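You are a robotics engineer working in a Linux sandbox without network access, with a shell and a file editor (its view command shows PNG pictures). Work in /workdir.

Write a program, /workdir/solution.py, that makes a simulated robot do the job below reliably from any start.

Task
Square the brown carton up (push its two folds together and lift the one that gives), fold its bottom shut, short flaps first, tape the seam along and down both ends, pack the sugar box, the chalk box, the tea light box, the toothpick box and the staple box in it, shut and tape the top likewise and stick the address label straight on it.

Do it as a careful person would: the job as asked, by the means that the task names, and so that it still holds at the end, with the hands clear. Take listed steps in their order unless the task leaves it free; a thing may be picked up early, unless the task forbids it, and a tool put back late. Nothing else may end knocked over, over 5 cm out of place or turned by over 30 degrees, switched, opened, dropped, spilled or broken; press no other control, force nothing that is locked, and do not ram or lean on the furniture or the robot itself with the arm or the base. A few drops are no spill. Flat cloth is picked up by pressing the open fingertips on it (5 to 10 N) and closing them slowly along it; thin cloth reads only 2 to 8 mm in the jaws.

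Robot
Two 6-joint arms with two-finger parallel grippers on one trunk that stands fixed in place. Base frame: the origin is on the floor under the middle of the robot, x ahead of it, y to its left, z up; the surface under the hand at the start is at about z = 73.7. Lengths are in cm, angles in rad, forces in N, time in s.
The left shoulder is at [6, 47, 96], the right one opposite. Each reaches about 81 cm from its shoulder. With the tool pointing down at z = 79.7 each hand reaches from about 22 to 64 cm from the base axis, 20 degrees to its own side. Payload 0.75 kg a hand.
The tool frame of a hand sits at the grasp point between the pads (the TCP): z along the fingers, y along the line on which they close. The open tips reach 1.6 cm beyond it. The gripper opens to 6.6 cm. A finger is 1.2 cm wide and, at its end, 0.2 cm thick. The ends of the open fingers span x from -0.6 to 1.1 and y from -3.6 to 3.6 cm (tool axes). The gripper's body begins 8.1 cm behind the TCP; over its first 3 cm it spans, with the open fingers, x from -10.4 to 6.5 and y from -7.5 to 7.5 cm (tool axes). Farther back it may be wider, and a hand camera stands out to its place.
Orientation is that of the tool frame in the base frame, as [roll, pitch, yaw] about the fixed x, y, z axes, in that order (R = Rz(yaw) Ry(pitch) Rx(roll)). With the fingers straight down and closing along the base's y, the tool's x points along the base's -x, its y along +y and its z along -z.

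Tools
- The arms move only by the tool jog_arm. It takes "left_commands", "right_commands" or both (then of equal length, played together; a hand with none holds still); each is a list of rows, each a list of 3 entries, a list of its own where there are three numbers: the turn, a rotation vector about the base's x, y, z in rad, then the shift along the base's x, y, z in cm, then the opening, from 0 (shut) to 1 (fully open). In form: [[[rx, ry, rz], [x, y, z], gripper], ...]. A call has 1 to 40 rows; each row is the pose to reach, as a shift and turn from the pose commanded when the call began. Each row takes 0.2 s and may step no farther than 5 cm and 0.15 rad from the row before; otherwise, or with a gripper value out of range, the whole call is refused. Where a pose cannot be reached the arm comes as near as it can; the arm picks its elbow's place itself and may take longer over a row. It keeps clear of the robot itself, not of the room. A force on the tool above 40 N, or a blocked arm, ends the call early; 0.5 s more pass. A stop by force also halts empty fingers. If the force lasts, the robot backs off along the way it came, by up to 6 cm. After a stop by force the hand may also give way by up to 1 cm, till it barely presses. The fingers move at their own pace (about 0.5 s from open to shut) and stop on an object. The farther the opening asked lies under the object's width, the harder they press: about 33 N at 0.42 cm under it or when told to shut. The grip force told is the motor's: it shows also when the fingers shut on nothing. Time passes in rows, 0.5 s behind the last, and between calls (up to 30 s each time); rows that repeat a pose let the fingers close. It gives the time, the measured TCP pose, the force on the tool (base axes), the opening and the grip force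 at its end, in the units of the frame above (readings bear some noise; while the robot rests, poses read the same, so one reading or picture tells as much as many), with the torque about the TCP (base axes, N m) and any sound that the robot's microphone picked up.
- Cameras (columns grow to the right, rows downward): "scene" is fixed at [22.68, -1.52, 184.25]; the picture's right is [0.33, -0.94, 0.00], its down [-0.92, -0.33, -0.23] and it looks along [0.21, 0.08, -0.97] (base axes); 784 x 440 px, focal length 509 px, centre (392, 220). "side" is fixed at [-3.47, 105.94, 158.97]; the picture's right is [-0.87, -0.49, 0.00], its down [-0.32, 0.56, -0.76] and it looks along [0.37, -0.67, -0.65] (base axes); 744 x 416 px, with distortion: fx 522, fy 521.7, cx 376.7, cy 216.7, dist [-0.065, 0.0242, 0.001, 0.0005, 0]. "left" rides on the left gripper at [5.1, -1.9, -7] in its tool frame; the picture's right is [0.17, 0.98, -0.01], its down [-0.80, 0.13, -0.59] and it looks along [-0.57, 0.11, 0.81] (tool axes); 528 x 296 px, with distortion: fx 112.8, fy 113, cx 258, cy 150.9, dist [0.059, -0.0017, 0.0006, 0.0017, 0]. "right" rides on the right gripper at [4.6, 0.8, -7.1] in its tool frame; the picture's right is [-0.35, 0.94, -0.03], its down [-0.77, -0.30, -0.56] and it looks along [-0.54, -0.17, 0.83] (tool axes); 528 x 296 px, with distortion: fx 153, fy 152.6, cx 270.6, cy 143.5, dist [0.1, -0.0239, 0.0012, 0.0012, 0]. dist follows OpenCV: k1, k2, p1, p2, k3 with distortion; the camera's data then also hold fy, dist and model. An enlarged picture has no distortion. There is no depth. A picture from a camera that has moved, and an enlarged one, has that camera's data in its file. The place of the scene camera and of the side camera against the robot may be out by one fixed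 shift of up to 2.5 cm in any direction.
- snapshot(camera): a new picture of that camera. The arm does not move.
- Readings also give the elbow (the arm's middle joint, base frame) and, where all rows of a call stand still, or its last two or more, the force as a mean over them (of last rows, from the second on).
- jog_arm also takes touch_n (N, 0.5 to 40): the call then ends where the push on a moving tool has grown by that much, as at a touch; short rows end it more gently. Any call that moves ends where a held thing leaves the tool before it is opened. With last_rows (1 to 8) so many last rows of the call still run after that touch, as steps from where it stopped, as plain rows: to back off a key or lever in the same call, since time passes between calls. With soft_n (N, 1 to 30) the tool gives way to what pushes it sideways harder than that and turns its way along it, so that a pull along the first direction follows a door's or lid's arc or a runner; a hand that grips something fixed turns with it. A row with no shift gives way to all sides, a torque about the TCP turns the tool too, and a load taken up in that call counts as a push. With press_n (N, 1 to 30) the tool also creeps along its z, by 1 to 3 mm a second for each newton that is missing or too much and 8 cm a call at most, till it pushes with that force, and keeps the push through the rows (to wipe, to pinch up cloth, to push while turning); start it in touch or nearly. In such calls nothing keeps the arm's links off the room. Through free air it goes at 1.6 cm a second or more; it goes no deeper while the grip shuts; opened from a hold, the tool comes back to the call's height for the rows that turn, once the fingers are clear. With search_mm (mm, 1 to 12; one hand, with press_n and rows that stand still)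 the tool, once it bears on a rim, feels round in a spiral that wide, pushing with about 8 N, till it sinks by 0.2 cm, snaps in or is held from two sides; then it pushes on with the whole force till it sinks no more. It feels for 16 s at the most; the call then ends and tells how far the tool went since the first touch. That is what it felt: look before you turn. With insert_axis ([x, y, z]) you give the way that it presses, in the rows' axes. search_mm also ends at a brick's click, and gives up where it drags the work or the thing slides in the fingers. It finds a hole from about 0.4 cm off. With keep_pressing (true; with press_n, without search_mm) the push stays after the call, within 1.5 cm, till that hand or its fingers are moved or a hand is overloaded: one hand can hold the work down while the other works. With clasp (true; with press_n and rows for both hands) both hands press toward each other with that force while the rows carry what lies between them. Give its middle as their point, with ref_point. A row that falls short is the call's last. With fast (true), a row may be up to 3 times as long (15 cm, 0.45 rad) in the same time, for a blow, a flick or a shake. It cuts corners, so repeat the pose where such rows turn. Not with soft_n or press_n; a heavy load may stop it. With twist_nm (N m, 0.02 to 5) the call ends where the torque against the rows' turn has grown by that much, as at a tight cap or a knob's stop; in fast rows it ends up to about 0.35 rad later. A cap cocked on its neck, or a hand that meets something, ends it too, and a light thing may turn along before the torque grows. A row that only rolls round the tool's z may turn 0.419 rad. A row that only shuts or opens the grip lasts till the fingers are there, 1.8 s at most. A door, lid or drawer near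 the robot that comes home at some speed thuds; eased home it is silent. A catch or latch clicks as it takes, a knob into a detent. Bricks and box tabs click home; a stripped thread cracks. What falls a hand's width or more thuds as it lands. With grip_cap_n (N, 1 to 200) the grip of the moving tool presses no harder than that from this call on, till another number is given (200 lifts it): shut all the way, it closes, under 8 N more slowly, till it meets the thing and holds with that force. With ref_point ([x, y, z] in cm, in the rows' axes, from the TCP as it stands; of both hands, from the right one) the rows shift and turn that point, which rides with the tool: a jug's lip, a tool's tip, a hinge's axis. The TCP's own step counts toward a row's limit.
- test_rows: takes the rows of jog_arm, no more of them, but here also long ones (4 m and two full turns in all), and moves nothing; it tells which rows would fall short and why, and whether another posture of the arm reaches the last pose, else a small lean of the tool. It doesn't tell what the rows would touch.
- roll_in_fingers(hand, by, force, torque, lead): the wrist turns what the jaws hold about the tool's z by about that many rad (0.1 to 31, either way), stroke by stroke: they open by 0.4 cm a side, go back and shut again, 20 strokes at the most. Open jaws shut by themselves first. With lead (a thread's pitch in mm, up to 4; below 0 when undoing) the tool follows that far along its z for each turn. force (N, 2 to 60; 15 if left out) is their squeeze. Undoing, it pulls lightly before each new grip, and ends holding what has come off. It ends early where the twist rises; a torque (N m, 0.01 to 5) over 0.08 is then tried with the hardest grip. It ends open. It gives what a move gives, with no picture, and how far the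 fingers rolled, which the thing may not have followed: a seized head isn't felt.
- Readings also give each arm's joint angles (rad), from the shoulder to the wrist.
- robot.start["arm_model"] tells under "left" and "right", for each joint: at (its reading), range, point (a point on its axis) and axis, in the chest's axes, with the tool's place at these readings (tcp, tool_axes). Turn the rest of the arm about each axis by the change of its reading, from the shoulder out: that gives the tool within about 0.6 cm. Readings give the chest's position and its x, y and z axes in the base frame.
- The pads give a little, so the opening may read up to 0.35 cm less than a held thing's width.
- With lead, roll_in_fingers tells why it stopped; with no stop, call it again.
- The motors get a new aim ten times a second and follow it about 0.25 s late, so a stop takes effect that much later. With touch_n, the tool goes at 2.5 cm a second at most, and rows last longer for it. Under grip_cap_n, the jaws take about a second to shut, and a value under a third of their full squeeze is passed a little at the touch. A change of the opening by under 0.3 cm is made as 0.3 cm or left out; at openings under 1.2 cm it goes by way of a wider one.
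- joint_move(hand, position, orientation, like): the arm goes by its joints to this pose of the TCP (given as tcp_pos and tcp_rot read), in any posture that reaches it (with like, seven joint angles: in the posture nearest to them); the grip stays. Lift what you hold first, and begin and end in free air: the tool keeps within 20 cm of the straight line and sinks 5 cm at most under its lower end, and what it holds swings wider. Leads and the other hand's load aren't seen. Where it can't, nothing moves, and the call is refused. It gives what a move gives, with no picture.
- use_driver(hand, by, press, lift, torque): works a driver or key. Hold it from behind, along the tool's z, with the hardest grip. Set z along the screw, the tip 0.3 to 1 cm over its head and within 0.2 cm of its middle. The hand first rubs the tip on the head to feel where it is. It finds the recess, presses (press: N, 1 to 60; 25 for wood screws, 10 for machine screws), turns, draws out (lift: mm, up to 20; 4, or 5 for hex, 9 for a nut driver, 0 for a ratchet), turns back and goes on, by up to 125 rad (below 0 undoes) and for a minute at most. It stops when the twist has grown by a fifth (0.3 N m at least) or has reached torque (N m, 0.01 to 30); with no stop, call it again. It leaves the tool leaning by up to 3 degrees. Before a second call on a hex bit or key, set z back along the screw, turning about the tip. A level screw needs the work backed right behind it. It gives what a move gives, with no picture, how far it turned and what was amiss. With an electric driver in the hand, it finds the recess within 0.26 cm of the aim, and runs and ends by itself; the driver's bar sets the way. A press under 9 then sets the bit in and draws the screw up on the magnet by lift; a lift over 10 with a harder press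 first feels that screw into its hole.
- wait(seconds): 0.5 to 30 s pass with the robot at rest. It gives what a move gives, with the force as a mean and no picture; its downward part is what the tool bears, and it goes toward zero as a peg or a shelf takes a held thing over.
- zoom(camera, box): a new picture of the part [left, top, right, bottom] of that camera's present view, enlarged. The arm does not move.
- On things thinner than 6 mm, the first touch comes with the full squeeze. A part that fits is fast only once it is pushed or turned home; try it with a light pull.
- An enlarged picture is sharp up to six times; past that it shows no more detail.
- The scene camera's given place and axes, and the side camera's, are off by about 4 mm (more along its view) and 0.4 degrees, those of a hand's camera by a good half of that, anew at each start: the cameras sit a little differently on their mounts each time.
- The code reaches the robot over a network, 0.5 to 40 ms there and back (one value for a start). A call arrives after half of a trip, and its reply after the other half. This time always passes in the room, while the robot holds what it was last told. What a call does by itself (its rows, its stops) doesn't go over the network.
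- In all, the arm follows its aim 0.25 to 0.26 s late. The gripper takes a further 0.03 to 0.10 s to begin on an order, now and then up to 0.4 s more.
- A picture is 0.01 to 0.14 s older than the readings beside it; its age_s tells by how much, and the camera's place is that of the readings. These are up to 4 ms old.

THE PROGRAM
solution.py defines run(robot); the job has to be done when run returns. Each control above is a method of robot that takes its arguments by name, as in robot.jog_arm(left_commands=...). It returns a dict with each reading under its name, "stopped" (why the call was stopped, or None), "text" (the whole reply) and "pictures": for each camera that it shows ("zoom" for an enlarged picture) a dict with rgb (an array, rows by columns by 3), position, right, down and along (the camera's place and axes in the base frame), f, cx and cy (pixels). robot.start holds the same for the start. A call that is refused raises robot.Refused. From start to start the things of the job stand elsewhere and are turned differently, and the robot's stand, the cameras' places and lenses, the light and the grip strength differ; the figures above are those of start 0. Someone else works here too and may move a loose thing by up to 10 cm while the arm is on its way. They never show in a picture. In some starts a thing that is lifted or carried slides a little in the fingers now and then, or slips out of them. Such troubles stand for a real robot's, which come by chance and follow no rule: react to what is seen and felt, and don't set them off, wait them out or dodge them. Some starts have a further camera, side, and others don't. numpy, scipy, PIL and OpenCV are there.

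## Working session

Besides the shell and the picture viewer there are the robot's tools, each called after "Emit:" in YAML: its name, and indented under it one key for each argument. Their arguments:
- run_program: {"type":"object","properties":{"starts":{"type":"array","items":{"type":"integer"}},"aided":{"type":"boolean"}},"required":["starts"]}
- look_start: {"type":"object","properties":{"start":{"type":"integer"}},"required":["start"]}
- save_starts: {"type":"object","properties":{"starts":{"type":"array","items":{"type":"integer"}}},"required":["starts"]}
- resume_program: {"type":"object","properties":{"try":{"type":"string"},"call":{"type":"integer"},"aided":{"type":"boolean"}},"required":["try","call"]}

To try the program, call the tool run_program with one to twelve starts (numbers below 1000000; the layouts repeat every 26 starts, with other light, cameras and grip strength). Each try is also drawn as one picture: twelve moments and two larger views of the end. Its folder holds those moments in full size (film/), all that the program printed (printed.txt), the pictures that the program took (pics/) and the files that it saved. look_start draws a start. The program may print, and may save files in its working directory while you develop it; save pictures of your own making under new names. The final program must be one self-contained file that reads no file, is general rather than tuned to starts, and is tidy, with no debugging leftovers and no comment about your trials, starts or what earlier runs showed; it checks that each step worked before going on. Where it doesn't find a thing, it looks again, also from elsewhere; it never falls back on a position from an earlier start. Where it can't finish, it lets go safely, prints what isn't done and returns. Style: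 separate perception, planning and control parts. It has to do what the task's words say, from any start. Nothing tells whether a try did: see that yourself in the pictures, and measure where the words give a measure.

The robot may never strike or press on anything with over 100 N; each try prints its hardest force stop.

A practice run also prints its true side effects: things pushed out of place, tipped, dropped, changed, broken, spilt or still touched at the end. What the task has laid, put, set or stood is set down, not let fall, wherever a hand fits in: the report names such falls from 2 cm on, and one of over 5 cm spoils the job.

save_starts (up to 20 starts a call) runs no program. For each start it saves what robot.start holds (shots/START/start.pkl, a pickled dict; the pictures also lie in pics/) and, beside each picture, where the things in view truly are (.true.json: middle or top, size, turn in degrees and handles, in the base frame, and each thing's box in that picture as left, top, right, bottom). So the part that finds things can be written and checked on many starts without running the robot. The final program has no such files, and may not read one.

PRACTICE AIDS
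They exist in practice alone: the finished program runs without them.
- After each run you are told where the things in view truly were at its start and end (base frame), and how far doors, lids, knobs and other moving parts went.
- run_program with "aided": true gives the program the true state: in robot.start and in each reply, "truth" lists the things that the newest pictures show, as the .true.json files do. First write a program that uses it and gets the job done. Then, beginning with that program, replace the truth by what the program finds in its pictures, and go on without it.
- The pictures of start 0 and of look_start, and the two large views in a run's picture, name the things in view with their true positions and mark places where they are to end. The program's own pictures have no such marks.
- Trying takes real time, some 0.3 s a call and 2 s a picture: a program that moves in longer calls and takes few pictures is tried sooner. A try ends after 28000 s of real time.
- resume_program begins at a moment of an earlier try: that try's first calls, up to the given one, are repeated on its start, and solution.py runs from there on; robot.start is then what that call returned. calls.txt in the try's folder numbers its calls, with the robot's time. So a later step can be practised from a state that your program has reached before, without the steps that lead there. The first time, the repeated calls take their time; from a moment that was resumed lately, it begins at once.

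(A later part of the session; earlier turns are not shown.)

```bash
cd /workdir && cat src/30_plan.py
```

```text
# ====================================================================================================
# Planning
# ====================================================================================================

DOWN = tool_axes(-Z, X)
TUCKED = np.array([-0.35, 1.7])  # shoulder and elbow with the hand held high and near
LIFTING_TORQUE, HOLDING_TORQUE, SINKING_TORQUE = 10.5, 11.0, 11.3  # N m at the shoulder

# For each kind of work on the upright carton: the x, y and yaw at which both hands reach it best, how far it may be
# shifted from there, and the room that its middle should have to the table's edge.
BENCHES = {"upending": ((35, 0, 0), (2, 0), 4), "folding the bottom": ((36.8, 1, 45), (6.5, -6.5), 6),
           "packing": ((38.2, 0.5, 48), (3, 2.2), 6.5), "folding the top": ((38.1, -0.3, 48), (5, -5.2), 6),
           "labelling": ((41, 6, 53), (3, 0), 9)}


class Workplace:
    """What is known of the things on the table."""

    def __init__(self):
        self.table, self.top, self.sign, self.feeder, self.carton = None, None, [], [], []
        self.boxes, self.gun, self.label = {}, None, None

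    def solids(self, *without):
        if self.table is None:
            return [PLATFORM, block((15, 100), 90, (60, 83))]
        parts = {name: [apply(T, box_corners(name))] for name, T in self.boxes.items()}
        parts.update(table=[block((15, 100), 90, (self.table - 5, self.table))], platform=[PLATFORM, *ARM_MOUNTS], sign=self.sign,
                     feeder=self.feeder, carton=self.carton, gun=[] if self.gun is None else moved(self.gun, GUN_BLOCKS))
        return [solid for name, solids in parts.items() if name not in without for solid in solids]

    def bears(self, solids):
        return not (outline_mask(solids) > self.top).any()

    def bench(self, name, height=0.0):
        """The carton's pose for a kind of work, as far inside the table's edge as need be and may be."""
        (x, y, yaw), way, room = BENCHES[name]
        edge = cv2.convexHull(PLAN[self.top > 0].astype(np.float32))
        spots = np.linspace((0, 0), way, 11) + (x, y)
        spot = next((spot for spot in spots if cv2.pointPolygonTest(edge, spot, True) > room), spots[-1])
        return place(*spot, self.table + height, yaw)


def lattice(solids, spacing=1.8):
    """Points that fill six-sided solids."""
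    points = []
    for solid in solids:
        grid = solid.reshape(2, 2, 2, 3)
        for axis in range(3):
            a, b = np.moveaxis(grid, axis, 0)
            grid = np.linspace(a, b, int(np.linalg.norm(b - a, axis=-1).max() / spacing) + 2, axis=axis)
        points.append(grid.reshape(-1, 3))
    return np.vstack(points)


def distance(points, blocks):
    """The least distance from points to blocks, below zero inside of them."""
    least = np.inf
    for corners in blocks:
        edges = corners[[4, 2, 1]] - corners[0]
        out = np.abs((points - corners.mean(axis=0)) @ unit(edges).T) - np.linalg.norm(edges, axis=1) / 2
        least = min(least, np.min(np.linalg.norm(np.maximum(out, 0), axis=1) + np.minimum(out.max(axis=1), 0)))
    return least


@lru_cache(maxsize=None)
def hand_points(gap):
    return lattice(hand_solids(gap))


def clearance(poses, gap, blocks, load=()):
    points = np.vstack([hand_points(gap), *load])
    return distance(np.vstack([apply(T, points) for T in poses]), blocks)


def off_platform(T, gap, pivot):
    """A pose tilted about a point of the tool or shifted, if need be, till the hand is clear of the robot's platform."""
    options = (option for step in range(13)
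               for option in (at(apply(T, pivot), rot(Y, step) @ T[:3, :3], pivot), pose(0.14 * step * X) @ T))
    return next((T for T in options if clearance([T], gap, [PLATFORM]) > 0.55), T)


def reachable(hand, poses, burden=(0.0, TIP), margin=0.08, torque=LIFTING_TORQUE):
    return best_margin(hand, poses) > margin and all(shoulder_torque(hand, inverse(hand, T), burden) < torque for T in poses)


def handy(hand, T):
    """Whether a pose is well within reach."""
    return reachable(hand, [T]) and inverse(hand, T)[2] > 0.6


def first(options, missing):
    for option in options:
        return option
    raise Halt(missing)


def joint_steps(hand, corners):
    """Postures, a row's step apart, along straight lines through the joints' space."""
    steps, legs = [corners[0]], []
    for a, b in zip(corners, corners[1:]):
        if a[4] * b[4] < 0:  # the other joints rest while the wrist passes through straight
            straight, bend = a + (b - a) * a[4] / (a[4] - b[4]), 0.15 * np.sign(a[4]) * np.eye(6)[4]
            legs += [(a, straight + bend), (straight + bend, straight - bend)]
            a = straight - bend
        legs.append((a, b))
    for a, b in legs:
        eighths = [forward(hand, q)[0] for q in np.linspace(a, b, 9)]
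        rows = max(np.abs(b - a).max() / 0.16, 8 * max(travel_time(A, B, 20, 32) for A, B in zip(eighths, eighths[1:])) / 0.2)
        steps += list(np.linspace(a, b, int(np.ceil(rows)) + 1)[1:])
    return steps


def route(hand, start, path, gap, blocks, load=()):
    """Postures that lead clear of the blocks to the beginning of a path, in a posture that can follow it."""
    if best_margin(hand, path) == -np.inf:
        raise Halt(f"the {hand} hand cannot reach {path[-1][:3, 3].round()}")
    goal = max(postures(hand, path[0]),
               key=lambda q: joint_margins(hand, path, q).clip(max=0.15).sum() + 0.01 * (q[4] * start[4] > 0))
    ways = []
    for tuck in (0, 0.12, 0.25, 0.5, 1):
        steps = joint_steps(hand, [start, *(np.r_[q[0], q[1:3] + tuck * (TUCKED - q[1:3]), q[3:]] for q in (start, goal)), goal])
        poses = [forward(hand, q)[0] for q in steps]
        rooms = [clearance([T], gap, blocks, load) for T in poses]
        needs = [min(4, *(rooms[end] - 0.3 + 0.25 * apart(T, poses[end]) for end in (0, -1))) for T in poses]
        ways.append((min(np.subtract(rooms, needs)), steps))
        if ways[-1][0] >= 0:
            break
    return max(ways, key=lambda way: way[0])[1]


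def way_out(hand, T, gap, blocks):
    """A short path back along the fingers and up into free air."""
    paths = [[backed(T, back), raised(backed(T, back), up)] for up, back in product((2, 7, 12, 17), (5, 2, 0))]
    paths = [path for path in paths if best_margin(hand, path) > -0.03 and clearance(path, gap, [PLATFORM]) > 0]
    return max(paths, key=lambda path: min(2, clearance(path[1:], gap, blocks)), default=[T])


def parked(hand):
    return at([10, SIDE[hand] * 76, 106], tool_axes(-Z, SIDE[hand] * Y))


def viewpoints(hand, target, blocks, count=8):
    """Poses, as unlike one another as may be, from which a hand's camera sees a target."""
    options = []
    for bearing, tilt, span, roll in product(range(0, 360, 45), (22, 48), (17, 28), range(0, 360, 45)):
        R = rot(Z, bearing) @ rot(Y, tilt) @ DOWN @ rot(Z, roll)
        T = pose(target - span * R[:, 2], R @ rot(Y, 12))
        q = inverse(hand, T)
        if q is not None and joint_margins(hand, [T], q).min() > 0.25 and np.abs(q[3:]).max() < 2 \
                and clearance([T], FULL_OPENING, blocks) > 6:
            options.append((q * [3, 2, 2, 1, 1.5, 0.5], T))
    chosen = [first(options, f"the {hand} hand has no view of the carton")]
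    while len(chosen) < count:
        chosen.append(max(options, key=lambda option: min(np.linalg.norm(option[0] - q) for q, _ in chosen)))
    return [T for _, T in sorted(chosen, key=lambda option: option[0][5])]


def backed(T, by):
    return T @ pose(-by * Z)


def raised(T, by):
    return pose(by * Z) @ T


BOX_PITCHES = (0, 15, -15, 30, -30, 42, 52)


def box_grip(name, along, depth, pitch, roll=0):
    """The tool's pose in a box's frame, holding it across its width."""
    height = BOXES[name][0][2]
    tips = max(height - depth, 0.55 + 3.3 * abs(sin(roll)) + 0.85 * abs(sin(pitch)))
    return at([along, 0, tips - height / 2], rot(X, roll) @ rot(Y, -pitch) @ DOWN)


def box_grasps(work, name, pitches, along=0.0):
    """The ways, best first, in which the left hand can take a box: the tool's pose, and that in the held box's frame."""
    box, (_, width, height) = work.boxes[name], BOXES[name][0]
    rolls = (0, 7, -7) if np.linalg.norm((box[:3, 3] - SHOULDER["left"])[:2]) > 58 else (0, 7, -7, 14, -14, 20, -20)
    for roll, pitch, depth in product(rolls, pitches, (2.1, 1.4)):
        if (3.3 + width / 2) * abs(sin(roll)) < height - 1.3:
            poses = [box @ place(0, 0, 0, flip) @ box_grip(name, along, depth, pitch, roll) for flip in (0, 180)]
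            for T in sorted(poses, key=lambda T: T[:3, 0] @ (T[:3, 3] - SHOULDER["left"])):
                path = [backed(T, 6), T, raised(T, 5)]
                if reachable("left", path) and clearance(path[:2], FULL_OPENING, work.solids(name)) > 0.3 \
                        and clearance(path, FULL_OPENING, [PLATFORM]) > 1.3:
                    yield T, box_grip(name, along, depth, pitch)


def needed_room(flat):
    """Where the carton and the hands on it need the table free."""
    return [apply(flat, block((-6, 6), (17, 29.5), (0, 10))), apply(pose(flat[2, 3] * Z), block((18, 55), (-20, 17), (0, 10)))]


def free_spot(work, name, hold, room):
    """The nearest place out of the way, and well within reach if may be, where a held box can be set down; None if there is none."""
    box, corners, others = work.boxes[name], box_corners(name), work.solids(name, "table")
    finger_room = [apply(T, block(2.5, 5.2, 2)) for other, T in work.boxes.items() if other != name]
    spots = sorted(product(range(27, 70, 2), range(21, 70, 2)), key=lambda spot: np.linalg.norm(spot - box[:2, 3]))
    points, bench = lattice([corners]), work.bench("packing")
    for (reach, spacing), (x, y), turn in product(((52, 3), (52, 1.2), (60, 1.2), (66, 1.2)), spots,
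                                                  (0, 30, -30, 60, -60, 90, -90)):
        outward = np.array([x, y]) - SHOULDER["left"][:2]
        spot = place(x, y, box[2, 3], heading(outward) + turn)
        if np.linalg.norm(outward) < reach and apart(spot, bench) > 24 \
                and all(distance(apply(spot, points), solids) > gap
                        for solids, gap in ((room, 1), (others, spacing), (finger_room, 0))) \
                and work.bears([apply(spot, corners + 1.5 * np.sign(corners))]) \
                and reachable("left", [spot @ hold, backed(spot @ hold, 6)]) \
                and clearance([spot @ hold], FULL_OPENING, others) > 1:
            return spot
    return None


def hooking(pitch):
    """A slanting hand with its fingertips just behind and below an edge."""
    return at([0.9 * np.tan(np.radians(pitch + 16)) + 0.3, 0, -0.9], rot(Y, -pitch) @ DOWN, [1.1, 0, 1.6])


def raking(work, name):
    """A path on which the left fingers reach over a box that lies too far off and draw it nearer, or None."""
    box, (length, width, height) = work.boxes[name], BOXES[name][0]
    outward = heading(box[:3, 3] - SHOULDER["left"])
    sides = sorted(range(0, 360, 90), key=lambda side: abs(wrap(heading(box[:3, 0]) + side - outward)))[:2]
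    for margin, side, pitch in product((0.03, 0.0, -0.06), sides, range(20, 60, 5)):
        edge = box @ place(0, 0, height / 2, side) @ pose((width if side % 180 else length) / 2 * X)
        nearer = -unit(edge[:3, 0] + 0.5 * rot(Z, outward) @ X)
        path = [pose(far * nearer + up * Z) @ edge @ hooking(pitch - 1.3 * far)
                for far, up in ((0, 4), (0, 0), (3, 0), (6, 0), (9, 0), (8, 6))]
        if box[0, 3] + 9 * nearer[0] > 28 and work.bears([apply(box, box_corners(name)) + 9 * nearer]) \
                and reachable("left", path, margin=margin, torque=SINKING_TORQUE) \
                and clearance(path[:2], 3.0, work.solids(name, "table")) > 0.3:
            return path
    return None


def dragging(work, name):
    """A path on which the shut left fingers press on a box that lies too near or too far off, and drag it into better reach."""
    box, (length, width, height), others = work.boxes[name], BOXES[name][0], work.solids(name, "table")
    span, points = (box[:3, 3] - SHOULDER["left"]) * [1, 1, 0], lattice([apply(box, box_corners(name))])
    near = box[0, 3] < 34
    if near and np.linalg.norm(span) < 54:
        outward, better, top, pitches = 0, X, box[:3, 3] + [-0.6, 0, height / 2], (-10, -20, -30)
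    else:
        top = min(apply(box, block(length / 2 - 1.6, width / 2 - 1.7, (height / 2,) * 2)), key=lambda spot: spot @ span)
        outward, better, pitches = heading(span), unit(0.7 * near * X - unit(span)), range(15, 60, 5)
    ways = [rot(Z, bearing) @ better for bearing in sorted(range(-75, 76, 15), key=abs)]
    way = max(ways, key=lambda way: (work.bears([drum((box[:3, 3] + 5 * way)[:2], 2, (0,))]),
                                     min(1.5, *(distance(points + far * way, others) for far in (2.5, 5)))))
    for margin, bearing, pitch, roll in product((0.05, -0.04), (0, -20, 20, -40), pitches, (0, 45, -45)):
        path = [at(top + far * way + up * Z, rot(Z, outward + bearing) @ rot(Y, pitch * (0.04 * far - 1)) @ DOWN @ rot(Z, roll))
                for far, up in ((0, 4), (0, 0.5), (5, 0.5), (5, 5))]
        if reachable("left", path, margin=margin, torque=SINKING_TORQUE) and clearance(path, 0.0, work.solids(name)) > 0.8:
            return path
    raise Halt(f"the {name} is out of reach")


FOLD_FINGER = {"left": TIP, "right": TIP - 3.3 * Y}
FOLD_GAP = {"left": 0.0, "right": FULL_OPENING}


def fold_arc(flat, angle):
    """How far the upper wall has come when the carton is open by an angle."""
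    return 2 * HALF_WIDTH * ((1 - cos(angle)) * flat[:3, 1] + sin(angle) * Z)


def centring(flat):
    """The shift that brings the opened carton between the arms."""
    return -np.clip(flat[1, 3] + 7, 0, 12) * flat[:3, 1]


def on_fold(hand, flat, start, angle):
    """The pose of a hand that began at start on its fold, with the carton opened by an angle."""
    late = np.clip((angle - 30) / 60, 0, 1)
    by = min(late, 0.25) * Z if hand == "left" else fold_arc(flat, angle) - 0.52 * Z
    turn = rot(flat[:3, 0], -SIDE[hand] * 16 * min(1, 1.5 * late))
    return at(apply(start, FOLD_FINGER[hand]) + by + late * centring(flat), turn @ start[:3, :3], FOLD_FINGER[hand])


def on_upper_wall(flat):
    """The left hand on the middle of the square carton's upper wall."""
    poses = (flat @ at([0, 8.3, 2 * (HALF_WIDTH + BOARD)], rot(X, -35) @ rot(Y, -pitch) @ DOWN) for pitch in range(0, 51, 5))
    return first((T for T in poses if handy("left", raised(T, 2))), "the opened carton is out of reach")


def flattening(flat, angle):
    """The nearer hand, and its path to the upper wall of the carton that is open by an angle, down with that and up again."""
    hand = min(HANDS, key=lambda hand: np.linalg.norm(flat[:3, 3] - SHOULDER[hand]))
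    outward = rot(Z, heading(flat[:3, 3] - SHOULDER[hand]))
    arc = [apply(flat, 1.2 * Z) + fold_arc(flat, share * angle) for share in np.linspace(1, 0, 7)]
    paths = ([at(spot, outward @ rot(Y, -pitch) @ DOWN) for spot in (arc[0] + 6 * Z, *arc, arc[-1] + 6 * Z)]
             for pitch in range(0, 51, 10))
    return hand, first((path for path in paths if reachable(hand, path)), "the opened carton is out of reach")


def beside_fold(hand, flat):
    """The pose of a hand with its fingertip on the table at its fold of the flat carton."""
    lean = -27 if hand == "left" else 15
    poses = (flat @ at(SIDE[hand] * 17.3 * Y, rot(X, lean) @ rot(Y, -pitch) @ DOWN, FOLD_FINGER[hand])
             for pitch in sorted(range(-20, 51, 5), key=abs))
    return first((T for T in poses if all(handy(hand, on_fold(hand, flat, T, angle)) for angle in (2, 45, 90))),
                 f"the carton's {hand} fold is out of reach")


def swung(hand, T, by, held=TIP):
    """A pose turned about the arm's first joint alone, which keeps its height, till a point of the tool has gone so far that way."""
    angle = by @ by / (np.cross(Z, apply(T, held) - SHOULDER[hand]) @ by)
    return pose(SHOULDER[hand], rz(angle)) @ pose(-SHOULDER[hand]) @ T


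def off_fold(hand, flat, start):
    """The pose from which a hand comes to its fold: by a swing of the arm, unless the fold lies along that."""
    away = SIDE[hand] * 1.6 * flat[:3, 1]
    swing = swung(hand, start, away, FOLD_FINGER[hand])
    return swing if apart(swing, start) < 4 else pose(away) @ start


def strongest_push(left, right):
    """The force between two fingertips up to which both arms, with their soft first joints, still follow their commands."""
    levers = np.cross(Z, [left - SHOULDER["left"], right - SHOULDER["right"]])
    give = np.minimum(0.118, 6.9 / np.linalg.norm(levers, axis=1))
    return np.min(100 * JOINT_STIFFNESS[0] * give / np.abs(levers @ unit(left - right)))


def fold_starts(flat, gun, room=0.5):
    """Both hands' poses at places on the folds where they can push hard and keep clear of the tape gun; None if it is in the way."""
    places = sorted(product((0, -1.6, 1.6, -3.1, 3.1), repeat=2),
                    key=lambda along: abs(along[0] - along[1]) + abs(sum(along)) / 4)
    forces = [strongest_push(*apply(flat, [[left, 17.8, 0], [right, -17.8, 0]])) for left, right in places]
    for (left, right), force in zip(places, forces):
        if force > min(18, max(forces) - 0.5):
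            start = beside_fold("right", flat @ pose(right * X))
            path = [raised(off_fold("right", flat, start), up) for up in (0, 3, 6)] + [start, raised(start, 3)]
            if clearance(path, FULL_OPENING, moved(gun, GUN_BLOCKS)) > room:
                return {"left": beside_fold("left", flat @ pose(left * X)), "right": start}
    return None


def lying(ground, foot=0.0, turned=0, up=0.0):
    """The carton's frame over its place on the table, as it is turned from lying on a long wall to standing."""
    return ground @ pose(((HALF_WIDTH + BOARD) * cos(turned) + foot * sin(turned) + up) * Z, rot(Y, turned - 90))


def flap_grip(hand, pitch, splay=0.0, along=3.0):
    """A hand holding its short flap, in the carton's frame."""
    s = SIDE[hand]
    return pose([0, s * HALF_LENGTH, SHORT_HINGE], rot(X, -s * splay)) @ at([along, s * BOARD / 2, 4.8], rot(Y, pitch) @ DOWN)


def upending(hand, tube, middle, foot):
    """A hand's path to its short flap of the lying carton, and on till the carton stands over the middle place."""
    for splay in (0, 8, 15, 22):
        turning = [lying(blend(tube, middle, share), foot, 90 * share, 2) @ flap_grip(hand, 38, splay + (15 - splay) * share)
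                   for share in np.linspace(0, 1, 7)]
        grip = raised(turning[0], -2)
        approach = [raised(backed(grip, 6), 3), backed(grip, 6), grip]
        if reachable(hand, approach + turning, margin=0.05):
            return approach, turning + [raised(turning[-1], -1.5)]
    raise Halt(f"the lying carton is out of the {hand} hand's reach")


def short_flap_push(hand, angle):
    s, radius = SIDE[hand], np.interp(angle, [25, 70], [5.4, 5.0])
    R = rot(Y, np.interp(angle, [40, 100], [-18, 0])) @ rot(X, -s * np.interp(angle, [0, 40, 90, 135], [12, 20, 20, 6]))
    return at(apply(pose([0, s * HALF_LENGTH, SHORT_HINGE], rot(X, s * angle)), [0, s * BOARD, radius]),
              R @ tool_axes(-Z, [cos(35), s * sin(35), 0]))


def spanning(x, up):
    """The open right hand with a fingertip on each short flap."""
    return at([x, 0.95, 3.3 + up], rot(Y, np.interp(up, [3, 8], [0, -15])) @ rot(X, 16) @ DOWN)


def far_flap_grip(tilt, angle, back=0.0, up=0.0):
    """The left hand holding the far long flap by its end. As the flap comes down, a tilt keeps the wrist over the platform."""
    corner = pose([BOARD / 2, 7.8, 5.8], rot(Z, np.interp(angle, [0, 30, 75], [6, 0, -tilt * (1 + back / 4)])))
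    return pose([HALF_WIDTH, 0, LONG_HINGE + up], rot(Y, -angle)) @ corner @ at(back * Y, tool_axes([0, -cos(15), -sin(15)], -Z))


def near_flap_push(angle):
    """The open right hand astride the near long flap, with the outer finger against it."""
    lean, radius = np.interp(angle, [-70, -18, 10, 65], [42, 18, 18, 35]), np.interp(angle, [-76, -56], [9.5, 5.6])
    R = rot(Z, -45) @ tool_axes([0, sin(lean), -cos(lean)], -Z)
    return at(apply(pose([-HALF_WIDTH, 7.2, LONG_HINGE], rot(Y, angle)), [-BOARD / 2, 0, radius]), R,
              [-0.6, -3.3 * np.sign(R[0, 1]), 1.6])


def pivoting(hand, ground, x, z, out, pitch=14, lean=30):
    """A shut hand with its fingertips at an end wall of the carton, which stands over a place on the table."""
    s = SIDE[hand]
    return ground @ at([x, s * (HALF_LENGTH + BOARD + 0.2 + out), z], rot(Y, -pitch) @ rot(X, -s * lean) @ DOWN)


def pivoting_pitch(hand, ground):
    """The least pitch with which a hand reaches well down along its end wall."""
    return max((14, 22, 30, 38),
               key=lambda pitch: min(0.15, best_margin(hand, [pivoting(hand, ground, -5, z, 3, pitch) for z in (22, 16, 11)])))


def bench_room(work):
    """Where the carton is turned over and folded."""
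    return [block((18, 55), (-17, 17), (work.table, work.table + 10)), *round_bench(work, 6)]


def sliding(work, hand, carton, goal, heights=(-1, 2.5)):
    """A hand's path down to its end wall, in eight steps along with the carton to the goal, and up again."""
    def path(z, pitch, lean):
        steps = [(0, 11, 4), (0, z, 2), *((share, z, -0.4) for share in np.linspace(0, 1, 9)), (1, z, 2), (1, 11, 4)]
        return [pivoting(hand, blend(carton, goal, share), 0, z, out, pitch, lean) for share, z, out in steps]

    paths = (path(z, pitch, lean) for z, lean, pitch in product(heights, (38, 28, 18, 12), (10, 0, 20, 30, -15, 40, 50)))
    return first((path for path in paths if reachable(hand, path) and clearance(path, 0.0, work.solids("carton")) > 1
                  and clearance(path[:2], 0.0, work.carton) > 1), f"the {hand} hand cannot get at the carton's end")


def clasping(work, carton, goal):
    """Both hands' paths for sliding the carton, held by the middle of its ends or, if that is out of reach, by their near side."""
    with suppress(Halt):
        return both(lambda hand: sliding(work, hand, carton, goal))
    return both(lambda hand: sliding(work, hand, carton @ pose(-4.5 * X), goal @ pose(-4.5 * X)))


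def round_bench(work, margin):
    """What the carton takes up where its bottom is folded, with a margin beside its walls."""
    return moved(work.bench("folding the bottom"), [block(8 + margin, 11, (0, 10)), block(8, 11 + margin, (0, 10))])
```

```bash
cd /workdir && cat src/50_job.py src/40_arms.py
```

```text
CARRYING_TRIES = 7  # for steps in which a thing may slip out of the fingers


def check(condition, failure):
    if not condition:
        raise Halt(failure)


class Job:
    """The steps of the job."""

    def __init__(self, robot):
        self.arms, self.work = Arms(robot), Workplace()
        self.sight, self.overview = Sight(robot, self.arms), None
        self.flat = self.tube = self.carton = self.bench = self.gun_home = self.gun_hold = self.gun_seat = self.taken_at = None
        self.foot, self.far_flap, self.failed_slides, self.handled = LONG_HINGE + FLAP, 0, 0, set()

    # Moving about, and recovering from a failed step

    def travel(self, load=(), tries=3, **paths):
        """Brings the hands through free air to the beginnings of their paths."""
        arms, blocks = self.arms, self.work.solids()
        for hand in set(HANDS) - set(paths):
            blocks = blocks + moved(arms.base[hand], arm_solids(hand, arms.joints(hand), arms.opening(hand)))
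        for hand in paths:
            if arms.adrift[hand]:
                arms.restart(hand)
        routes = {hand: route(hand, arms.solve(hand, arms.aim[hand], arms.joints(hand)), [arms.own_pose(hand, T) for T in path],
                              arms.gap[hand], moved(inv(arms.base[hand]), blocks), load) for hand, path in paths.items()}
        try:
            arms.follow(**routes)
        except FellShort:
            check(tries > 1, "an arm could not get to its place")
            self.travel(load, tries - 1, **paths)

    def park(self, *hands):
        away = {hand: [parked(hand)] for hand in hands or HANDS if apart(self.arms.aim[hand], parked(hand)) > 4}
        if away:
            self.travel(**away)

    def let_go(self):
        """Eases off, sets down what the hands carry and takes them out of the way."""
        arms = self.arms
        with suppress(Halt):
            arms.move(**both(arms.pose), push=both(lambda _: 0 * Z))
        for hand in HANDS:
            with suppress(Halt):
                self.withdraw(hand)
        with suppress(Halt):
            self.park()

    def withdraw(self, hand):
        arms, work = self.arms, self.work
        gun = hand == "right" and self.gun_hold is not None and self.holds_gun()
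        box = hand == "left" and arms.gap[hand] + 3 < arms.opening(hand)
        if not gun and not box:
            arms.burden[hand], arms.contact[hand] = (0.0, TIP), TIP
            if arms.opening(hand) > 0.08:  # shut on nothing, the fingers stay so: in opening, one could slip under something
                arms.go(hand, gap=min(arms.opening(hand) + 2, FULL_OPENING), hold=2)
        if apart(arms.aim[hand], parked(hand)) > 4:
            with suppress(Halt):
                arms.go(hand, way_out(hand, arms.aim[hand], 5.0, work.solids()), speed=6)
            arms.draw_in(hand)
        if gun:
            self.park("left")
            self.put_gun(bench_room(work))
        elif box:
            self.travel(left=[raised(self.taken_at, 4.5), self.taken_at], load=[block(5, 2.6, 3)])
            self.set_box_down(self.taken_at)

    def persist(self, step, look=None, tries=3):
        """Does a step. Where it fails, lets go, looks how things stand and begins it anew."""
        for _ in range(tries - 1):
            try:
                return step()
            except Halt as failure:
                print(f"Trying again: {failure}.")
                self.let_go()
                if look:
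                    look()
        return step()

    # Finding the things

    def look_over_table(self):
        self.park()
        self.overview = self.sight.overview()
        return self.overview

    def views(self):
        yield self.overview
        yield self.look_over_table()
        for hand, y in product(HANDS, (45, 15)):
            self.travel(**{hand: [pose([38, SIDE[hand] * y, 104], DOWN)]})
            view = self.sight.from_hand(hand)
            self.park()
            yield view

    def seek(self, name, find):
        """Finds a thing in the latest overview, else in a new one, else from the hands."""
        return first((T for T in map(find, self.views()) if T is not None), f"the {name} is nowhere to be seen")

    def spot_box(self, name, view):
        work = self.work
        covered = view.plan(view.paint(work.solids("table", "platform", "sign", *BOXES)), work.table + BOXES[name][0][2])
        return find_box(view, name, work.table, work.top > covered, name in self.handled)

    def seek_boxes(self, names):
        self.work.boxes = {name: self.seek(name, partial(self.spot_box, name)) for name in names}

    def locate_gun(self):
        self.look_over_table()
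        self.work.gun = self.seek("tape gun", lambda view: find_gun(view, self.work.table))
        return self.work.gun

    def survey(self):
        """Finds all things while the carton lies flat."""
        work = self.work
        self.look_over_table()
        self.flat = self.seek("carton", lambda view: find_flat_carton(view, *((74, 3) if work.table is None else (work.table,))))
        work.table, work.carton = self.flat[2, 3], [apply(self.flat, FLAT_CARTON)]
        work.gun = self.seek("tape gun", lambda view: find_gun(view, work.table))
        work.label = self.seek("label", lambda view: find_label(view, work.table))
        work.feeder = moved(work.label, [FEEDER, LABEL_END])
        work.top = find_table(self.overview, work.table, work.solids("table", "platform", "sign", *BOXES))
        self.seek_boxes(BOXES)
        others = self.overview.paint([apply(T, box_corners(name) * 1.2) for name, T in work.boxes.items()] + work.feeder)
        work.sign = find_sign(self.overview, work.table, work.top > self.overview.plan(others, work.table))

    def flat_unmoved(self):
        now = fit_flat_carton(self.sight.look(self.work.carton), self.flat, 0.001)
        if now is not None and apart(now, self.flat) < 0.4:
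            return True
        self.survey()
        return False

    def measure_arm(self, hand):
        looks, before = [], self.flat
        for T in viewpoints(hand, before[:3, 3], self.work.solids()):
            self.travel(**{hand: [T]})
            self.arms.call("wait", seconds=0.5)
            looks.append((self.arms.joints(hand), self.sight.from_hand(hand).hide([apply(self.work.gun, GUN_ROLL)], 2)))
        self.park()
        return fit_arm(hand, looks, before) if self.flat_unmoved() else None

    def find_carton(self, guess, shape, spread=()):
        """Looks at the opened carton, which should be near the guess and have this shape. None if it isn't so."""
        for margin in (7, 18):
            view = self.sight.look(moved(guess, shape(*[0] * len(spread))), margin)
            found = fit_carton(view, guess, shape, spread)
            if found and apart(found[0], guess) < margin - 2:
                self.work.carton = moved(found[0], shape(*found[1]))
                return found
        return None

    def see_gape(self):
        """Finds the carton that has been opened at its folds, and returns the angle by which it stands open."""
        self.work.carton = [apply(self.flat, block(12.7, 17.8, (0, 16)))]
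        self.park()
        found = fit_gaping_carton(self.sight.look(self.work.carton, 9), self.flat)
        check(found, "the carton does not lie where it was opened")
        self.flat, angle = found
        return angle

    def see_tube(self, guess, bottom_open=True):
        """Finds the carton that lies on a long wall, and checks that it is square."""
        def tube(shear):
            return moved(raised(lying(pose()), HALF_WIDTH * (cos(shear) - 1)), carton_panels(lower=bottom_open, shear=shear))

        self.work.carton = moved(guess, tube(0))
        self.park()
        found = self.find_carton(guess, tube, [10])
        check(found and abs(found[1][0]) < 20, "the carton does not lie square")
        self.tube = found[0]

    def expect_carton(self, carton, flaps):
        self.carton, self.work.carton = carton, moved(carton, carton_panels(flaps, self.foot > LID + 1))

    def see_carton(self, flaps):
        """Finds the upright carton, whose upper flaps should stand at about these angles, and returns their angles."""
        found = self.find_carton(self.carton, lambda shear, *more: carton_panels(np.add(flaps, more), self.foot > LID + 1, shear),
                                 [4] + [25] * 4)
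        check(found, "the carton does not stand as it should")
        self.carton = found[0]
        return np.add(flaps, found[1][1:])

    # Handling the boxes

    def reach_for_box(self, name, limits):
        """Brings the open left fingers down round a box. Returns the tool's pose, and that in the box's frame."""
        arms, work = self.arms, self.work
        arms.gap["left"], hovering = FULL_OPENING, None
        for _ in range(4):
            grasp, hold = first(box_grasps(work, name, **limits), f"the {name} cannot be gripped where it lies now")
            if hovering is not None and travel_time(grasp, hovering, 1.5, 17) < 1:
                break
            self.travel(left=[backed(grasp, 6), grasp])
            arms.settle("left")
            hovering, view = grasp, self.sight.from_hand("left")
            sightings = (self.spot_box(name, view), fit_box(view, name, work.boxes[name]))
            work.boxes[name] = first((box for box in sightings if box is not None), f"the {name} is not where it was seen")
        for path in ([backed(grasp, 4), backed(grasp, 0.9)], grasp):
            check(arms.descend("left", path, 6), f"the fingers came down on something at the {name}")
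        return grasp, hold

    def take_box(self, name, **limits):
        """Grips a box with the left hand and lifts it. Returns the tool's pose in the box's frame."""
        arms, boxes = self.arms, self.work.boxes
        grasp, hold = self.reach_for_box(name, limits)
        seen = fit_box(self.sight.from_hand("left"), name, boxes[name])
        if seen is None or apart(seen, boxes[name]) > 1.5:
            arms.go("left", backed(grasp, 6), speed=8)
            grasp, hold = self.reach_for_box(name, limits)
        arms.go("left", gap=0, hold=4, grip_cap_n=14)
        self.taken_at = grasp
        self.handled.add(name)
        self.check_box(name)
        arms.go("left", raised(grasp, 4.5), speed=8)
        self.check_box(name)
        return hold

    def check_box(self, name):
        check(min(abs(self.arms.opening("left") + 0.1 - across) for across in BOXES[name][0][1:]) < 0.45,
              f"the {name} is not between the fingers")

    def set_box_down(self, tool):
        self.arms.go("left", raised(tool, 0.1), speed=6)
        self.arms.go("left", gap=FULL_OPENING, hold=2)
        self.arms.go("left", backed(tool, 6), grip_cap_n=200)

    def draw_box(self, name):
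        """Draws a box that cannot be gripped where it lies into better reach."""
        arms, rake = self.arms, raking(self.work, name)
        path, arms.gap["left"] = (rake, 3.0) if rake else (dragging(self.work, name), 0.0)
        self.travel(left=path)
        arms.settle("left")
        if not rake:
            arms.go("left", path[1], speed=5)
            arms.go("left", push=-6 * Z)
            arms.bear("left", 7, 1.2)
            arms.go("left", arms.aim["left"] @ inv(path[1]) @ path[2], speed=3)
        arms.go("left", path[1:] if rake else path[3:], push=0 * Z, speed=6)
        self.look_over_table()
        self.seek_boxes(self.work.boxes)

    def set_box_aside(self, name, room):
        """Takes a box and sets it down on a free spot or, if it is out of reach, draws it nearer."""
        work = self.work
        holds = {pitch: hold for pitch in BOX_PITCHES for _, hold in islice(box_grasps(work, name, (pitch,)), 1)}
        if not holds:
            self.draw_box(name)
            return
        crowded = f"there is no free place for the {name}"
        pitch = first((pitch for pitch, hold in holds.items() if free_spot(work, name, hold, room) is not None), crowded)
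        hold = self.take_box(name, pitches=sorted(BOX_PITCHES, key=lambda other: abs(other - pitch - 1))[:3])
        spot = free_spot(work, name, hold, room)
        check(spot is not None, crowded)
        self.travel(left=[raised(spot @ hold, 4.5), spot @ hold], load=[apply(inv(hold), box_corners(name))])
        self.check_box(name)
        self.set_box_down(spot @ hold)
        work.boxes[name] = spot

    def lay_flat(self, name, hold):
        """Sets down the held box, which stood on a long side, and tips it over."""
        arms, path = self.arms, tipping(self.work, name, hold)
        self.travel(left=[raised(path[0], 4.5), *path], load=[block(5, 2.6, 3)])
        arms.go("left", raised(path[0], 0.1), speed=6)
        arms.go("left", gap=FULL_OPENING, hold=2)
        arms.go("left", path[1], speed=6)
        arms.go("left", gap=0, hold=4)
        arms.go("left", path[2:4], speed=4, turn=20)
        arms.go("left", gap=BOXES[name][0][2] + 1.5, hold=2)
        arms.go("left", path[4:], speed=4, grip_cap_n=200)


# ====================================================================================================
# Control
# ====================================================================================================


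class FellShort(Halt):
    """An arm could not take a commanded pose."""


class Arms:
    """Moves the hands to absolute poses, allowing for the errors, sag, friction and softness of the joints."""

    def __init__(self, robot):
        self.robot, self.reading = robot, robot.start
        self.aim, self.sent, self.drag, self.push, self.adrift = {}, {}, {}, {}, both(lambda _: 0.0)
        self.base, self.zero, self.mount = both(lambda _: pose()), both(lambda _: np.zeros(6)), both(lambda _: pose())
        self.trim, self.gap = both(lambda _: np.zeros(6)), both(lambda _: FULL_OPENING)
        self.burden, self.contact = both(lambda _: (0.0, TIP)), both(lambda _: TIP)
        for hand in HANDS:
            self.restart(hand)

    def restart(self, hand):
        """Commands the pose that the hand has, so that rows count from a known pose again."""
        self.sent[hand] = T = raised(self.as_read(hand), 0.5)
        try:
            self.call("joint_move", hand=hand, position=T[:3, 3].tolist(), like=list(self.reading[hand + "_joint angles"]),
                      orientation=Rotation.from_matrix(T[:3, :3]).as_euler("xyz").tolist())
        except Halt:
            self.sent[hand] = self.as_read(hand)
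        self.aim[hand], self.adrift[hand] = self.pose(hand), 0.0
        self.drag[hand], self.trim[hand], self.push[hand] = np.zeros(6), np.zeros(6), np.zeros(3)

    def call(self, control, **arguments):
        try:
            self.reading = getattr(self.robot, control)(**arguments)
        except self.robot.Refused as refusal:
            raise Halt(f"the robot refused a move ({refusal})") from refusal
        if self.reading["stopped"]:
            raise Halt(self.reading["stopped"].split(";")[0])

    def rows_played(self, rows):
        """How many rows of the last call were played: one that falls short is the last. A hand may stray a little by that."""
        short = re.search(r"(left|right) hand out of reach.*?row (\d+).*?short by ([\d.]+) cm and ([\d.]+) rad",
                          self.reading["text"])
        if short:
            self.adrift[short[1]] += 0.1 + float(short[3]) + 8 * float(short[4])
            if self.adrift[short[1]] < 1.2:
                return int(short[2])
        if "out of reach" in self.reading["text"]:
            raise FellShort("an arm fell short of its pose")
        return rows

    def as_read(self, hand):
        return pose(self.reading[hand + "_tcp_pos"], Rotation.from_euler("xyz", self.reading[hand + "_tcp_rot"]).as_matrix())

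    def joints(self, hand):
        return np.delete(self.reading[hand + "_joint angles"], 2) * MIRROR[hand] + self.zero[hand]

    def pose(self, hand):
        return self.base[hand] @ forward(hand, self.joints(hand))[0]

    def own_pose(self, hand, T):
        """A pose as the arm itself reckons it, or the nearest one if it is a little too far."""
        own = inv(self.base[hand]) @ T
        span = apply(own, -HAND_LENGTH * Z) - SHOULDER[hand]
        return pose(-np.clip(np.linalg.norm(span) - 60.2, 0, 2) * unit(span)) @ own

    def solve(self, hand, T, near):
        q = inverse(hand, self.own_pose(hand, T), near)
        if q is None:
            raise Halt(f"the {hand} hand cannot reach {T[:3, 3].round()}")
        return q

    def tip(self, hand):
        return apply(self.pose(hand), TIP)

    def opening(self, hand):
        return self.reading[hand + "_opening"]

    def force(self, hand):
        return np.array(self.reading[hand + "_force"])

    def overshoot(self, hand):
        """How far the hand's point of contact is from where it is aimed."""
        return apply(self.pose(hand), self.contact[hand]) - apply(self.aim[hand], self.contact[hand])

    def heard(self):
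        return "".join(line for line in self.reading["text"].splitlines() if line.startswith("heard"))

    def camera_correction(self, hand):
        return self.pose(hand) @ self.mount[hand] @ inv(self.as_read(hand))

    def solids(self):
        return [apply(self.base[hand], solid) for hand in HANDS
                for solid in arm_solids(hand, self.joints(hand), self.opening(hand))]

    def commands(self, hand, path, pushes):
        """The poses to command so that the hand follows a path and pushes with the given forces."""
        poses, before = [], self.solve(hand, self.aim[hand], self.joints(hand))
        for T, push in zip(path, pushes):
            q = self.solve(hand, T, before)
            own, extra = joint_torques(hand, q, push, self.contact[hand], self.burden[hand])
            band = JOINT_DRAG + JOINT_DRAG_UNDER_LOAD * np.abs(own + extra)
            self.drag[hand] = np.clip(self.drag[hand] + 2 * (q - before), -band, band)
            sent = q - self.zero[hand] + JOINT_SAG * own + extra / JOINT_STIFFNESS + self.drag[hand] + self.trim[hand]
            sent[4] = np.copysign(max(abs(sent[4]), 0.025), sent[4])  # a wrist that is quite straight has no definite roll
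            poses.append(off_platform(forward(hand, sent)[0], round(max(self.gap[hand], self.opening(hand))), self.contact[hand]))
            before = q
        return poses

    def eased(self, hand, route):
        """A list of postures with shorter steps wherever the shoulder has little strength to spare for lifting."""
        steps = route[:1]
        for a, b in zip(route, route[1:]):
            strained = b[1] < a[1] and shoulder_torque(hand, a, self.burden[hand]) > LIFTING_TORQUE - 0.6
            steps += list(np.linspace(a, b, 2 + 4 * strained)[1:])
        return steps

    def follow(self, **routes):
        """Moves each of the arms through a list of postures."""
        routes = {hand: self.eased(hand, route) for hand, route in routes.items()}
        rows = max(map(len, routes.values()))
        for hand in routes:
            self.trim[hand] = np.zeros(6)
        self.play({hand: ([self.base[hand] @ forward(hand, route[min(row, len(route) - 1)])[0] for row in range(rows)],
                          [0 * Z] * rows) for hand, route in routes.items()}, {})

    def move(self, left=None, right=None, gap=None, push=None, speed=15.0, turn=32.0, hold=0, **options):
        """Moves the hands together through a pose or a list of poses each.

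        gap gives new finger openings in cm, push the forces that the fingertips build up on the way, both by hand.
        """
        gap, push = gap or {}, push or {}
        goals = {hand: [T] if isinstance(T, np.ndarray) else list(T) for hand, T in zip(HANDS, (left, right)) if T is not None}
        legs = max(map(len, goals.values()), default=1)
        for hand in (*gap, *push):
            goals.setdefault(hand, [self.aim[hand]] * legs)
        self.gap.update(gap)
        ramp = max([np.linalg.norm(push[hand] - self.push[hand]) / 3 for hand in push], default=0) / legs
        paths = {hand: [self.aim[hand]] for hand in goals}
        for leg in range(legs):
            ends = {hand: (paths[hand][-1], goals[hand][leg]) for hand in goals}
            rows = int(np.ceil(max(1, ramp, *(travel_time(A, B, speed, turn) / 0.2 - 1e-6 for A, B in ends.values()))))
            for hand, (A, B) in ends.items():
                paths[hand] += [blend(A, B, (row + 1) / rows) for row in range(rows)]
        plans = {}
        for hand, path in paths.items():
            pushes = list(np.linspace(self.push[hand], push.get(hand, self.push[hand]), len(path)))
            plans[hand] = (path[1:] + path[-1:] * hold, pushes[1:] + pushes[-1:] * hold)
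        self.play(plans, options)

    def play(self, plans, options):
        """Sends each hand's path and pushes in as few calls as may be."""
        rows = [{hand: self.sent[hand] for hand in plans}]
        for poses in zip(*(self.commands(hand, *plan) for hand, plan in plans.items())):
            ends = {hand: (rows[-1][hand], T) for hand, T in zip(plans, poses)}
            parts = int(max(travel_time(A, B, 4.8, 8.3) for A, B in ends.values())) + 1
            rows += [{hand: blend(A, B, (part + 1) / parts) for hand, (A, B) in ends.items()} for part in range(parts)]
        for hand, (path, pushes) in plans.items():
            self.aim[hand], self.sent[hand], self.push[hand] = path[-1], rows[-1][hand], pushes[-1]
        try:
            while len(rows) > 1:
                origin, *batch = rows[:41]
                self.call("jog_arm", **options, **{
                    hand + "_commands": [[rotvec(row[hand] @ inv(origin[hand])).tolist(),
                                          (row[hand] - origin[hand])[:3, 3].tolist(),
                                          float(np.clip(self.gap[hand] / FULL_OPENING, 0,
                                                        1))] for row in batch] for hand in plans})
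                rows = rows[self.rows_played(len(batch)):]
        except Halt:
            for hand in plans:
                self.restart(hand)
            raise

    def go(self, hand, goal=None, gap=None, push=None, **options):
        """move for one hand."""
        self.move(**{hand: self.aim[hand] if goal is None else goal}, gap=None if gap is None else {hand: gap},
                  push=None if push is None else {hand: np.asarray(push, float)}, **options)

    def shift(self, hand, by, **options):
        self.go(hand, pose(by) @ self.aim[hand], **options)

    def bear(self, hand, force, deepest=2.5):
        """Lowers a hand till it bears on something with a force. False if it finds nothing so near."""
        while deepest > 0 and self.force(hand)[2] < force - 1:
            step = np.clip(0.05 * (force - self.force(hand)[2]), 0.15, 0.35)
            self.shift(hand, -step * Z)
            deepest -= step
        return deepest > 0

    def draw_in(self, hand):
        """Bends the elbow of an arm that is stretched too far to lift its burden."""
        route = [self.joints(hand)]
        while shoulder_torque(hand, route[-1], self.burden[hand]) > LIFTING_TORQUE:
            route.append(route[-1] + [0, 0, 0.03, 0, 0, 0])
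        if route[1:]:
            self.follow(**{hand: route})

    def settle(self, *hands, within=0.2, tries=3):
        """Corrects the commands of hands till they read what is aimed at, unless something holds them off."""
        for _ in range(tries):
            errors = {hand: self.tip(hand) - apply(self.aim[hand], TIP) for hand in hands}
            off = [hand for hand, error in errors.items() if np.linalg.norm(error) > within and self.force(hand) @ unit(error) < 9]
            if not off:
                return
            for hand in off:
                q = self.joints(hand)
                self.trim[hand] = self.trim[hand] + 0.8 * (self.solve(hand, self.aim[hand], q) - q)
            self.move(**{hand: self.aim[hand] for hand in off})

    def descend(self, hand, path, speed):
        """Lowers a hand along a path. False if it comes down on something."""
        self.go(hand, path, speed=speed)
        if self.overshoot(hand)[2] > 0.6:
            self.settle(hand, within=0.6, tries=2)
        return self.overshoot(hand)[2] < 0.85
```

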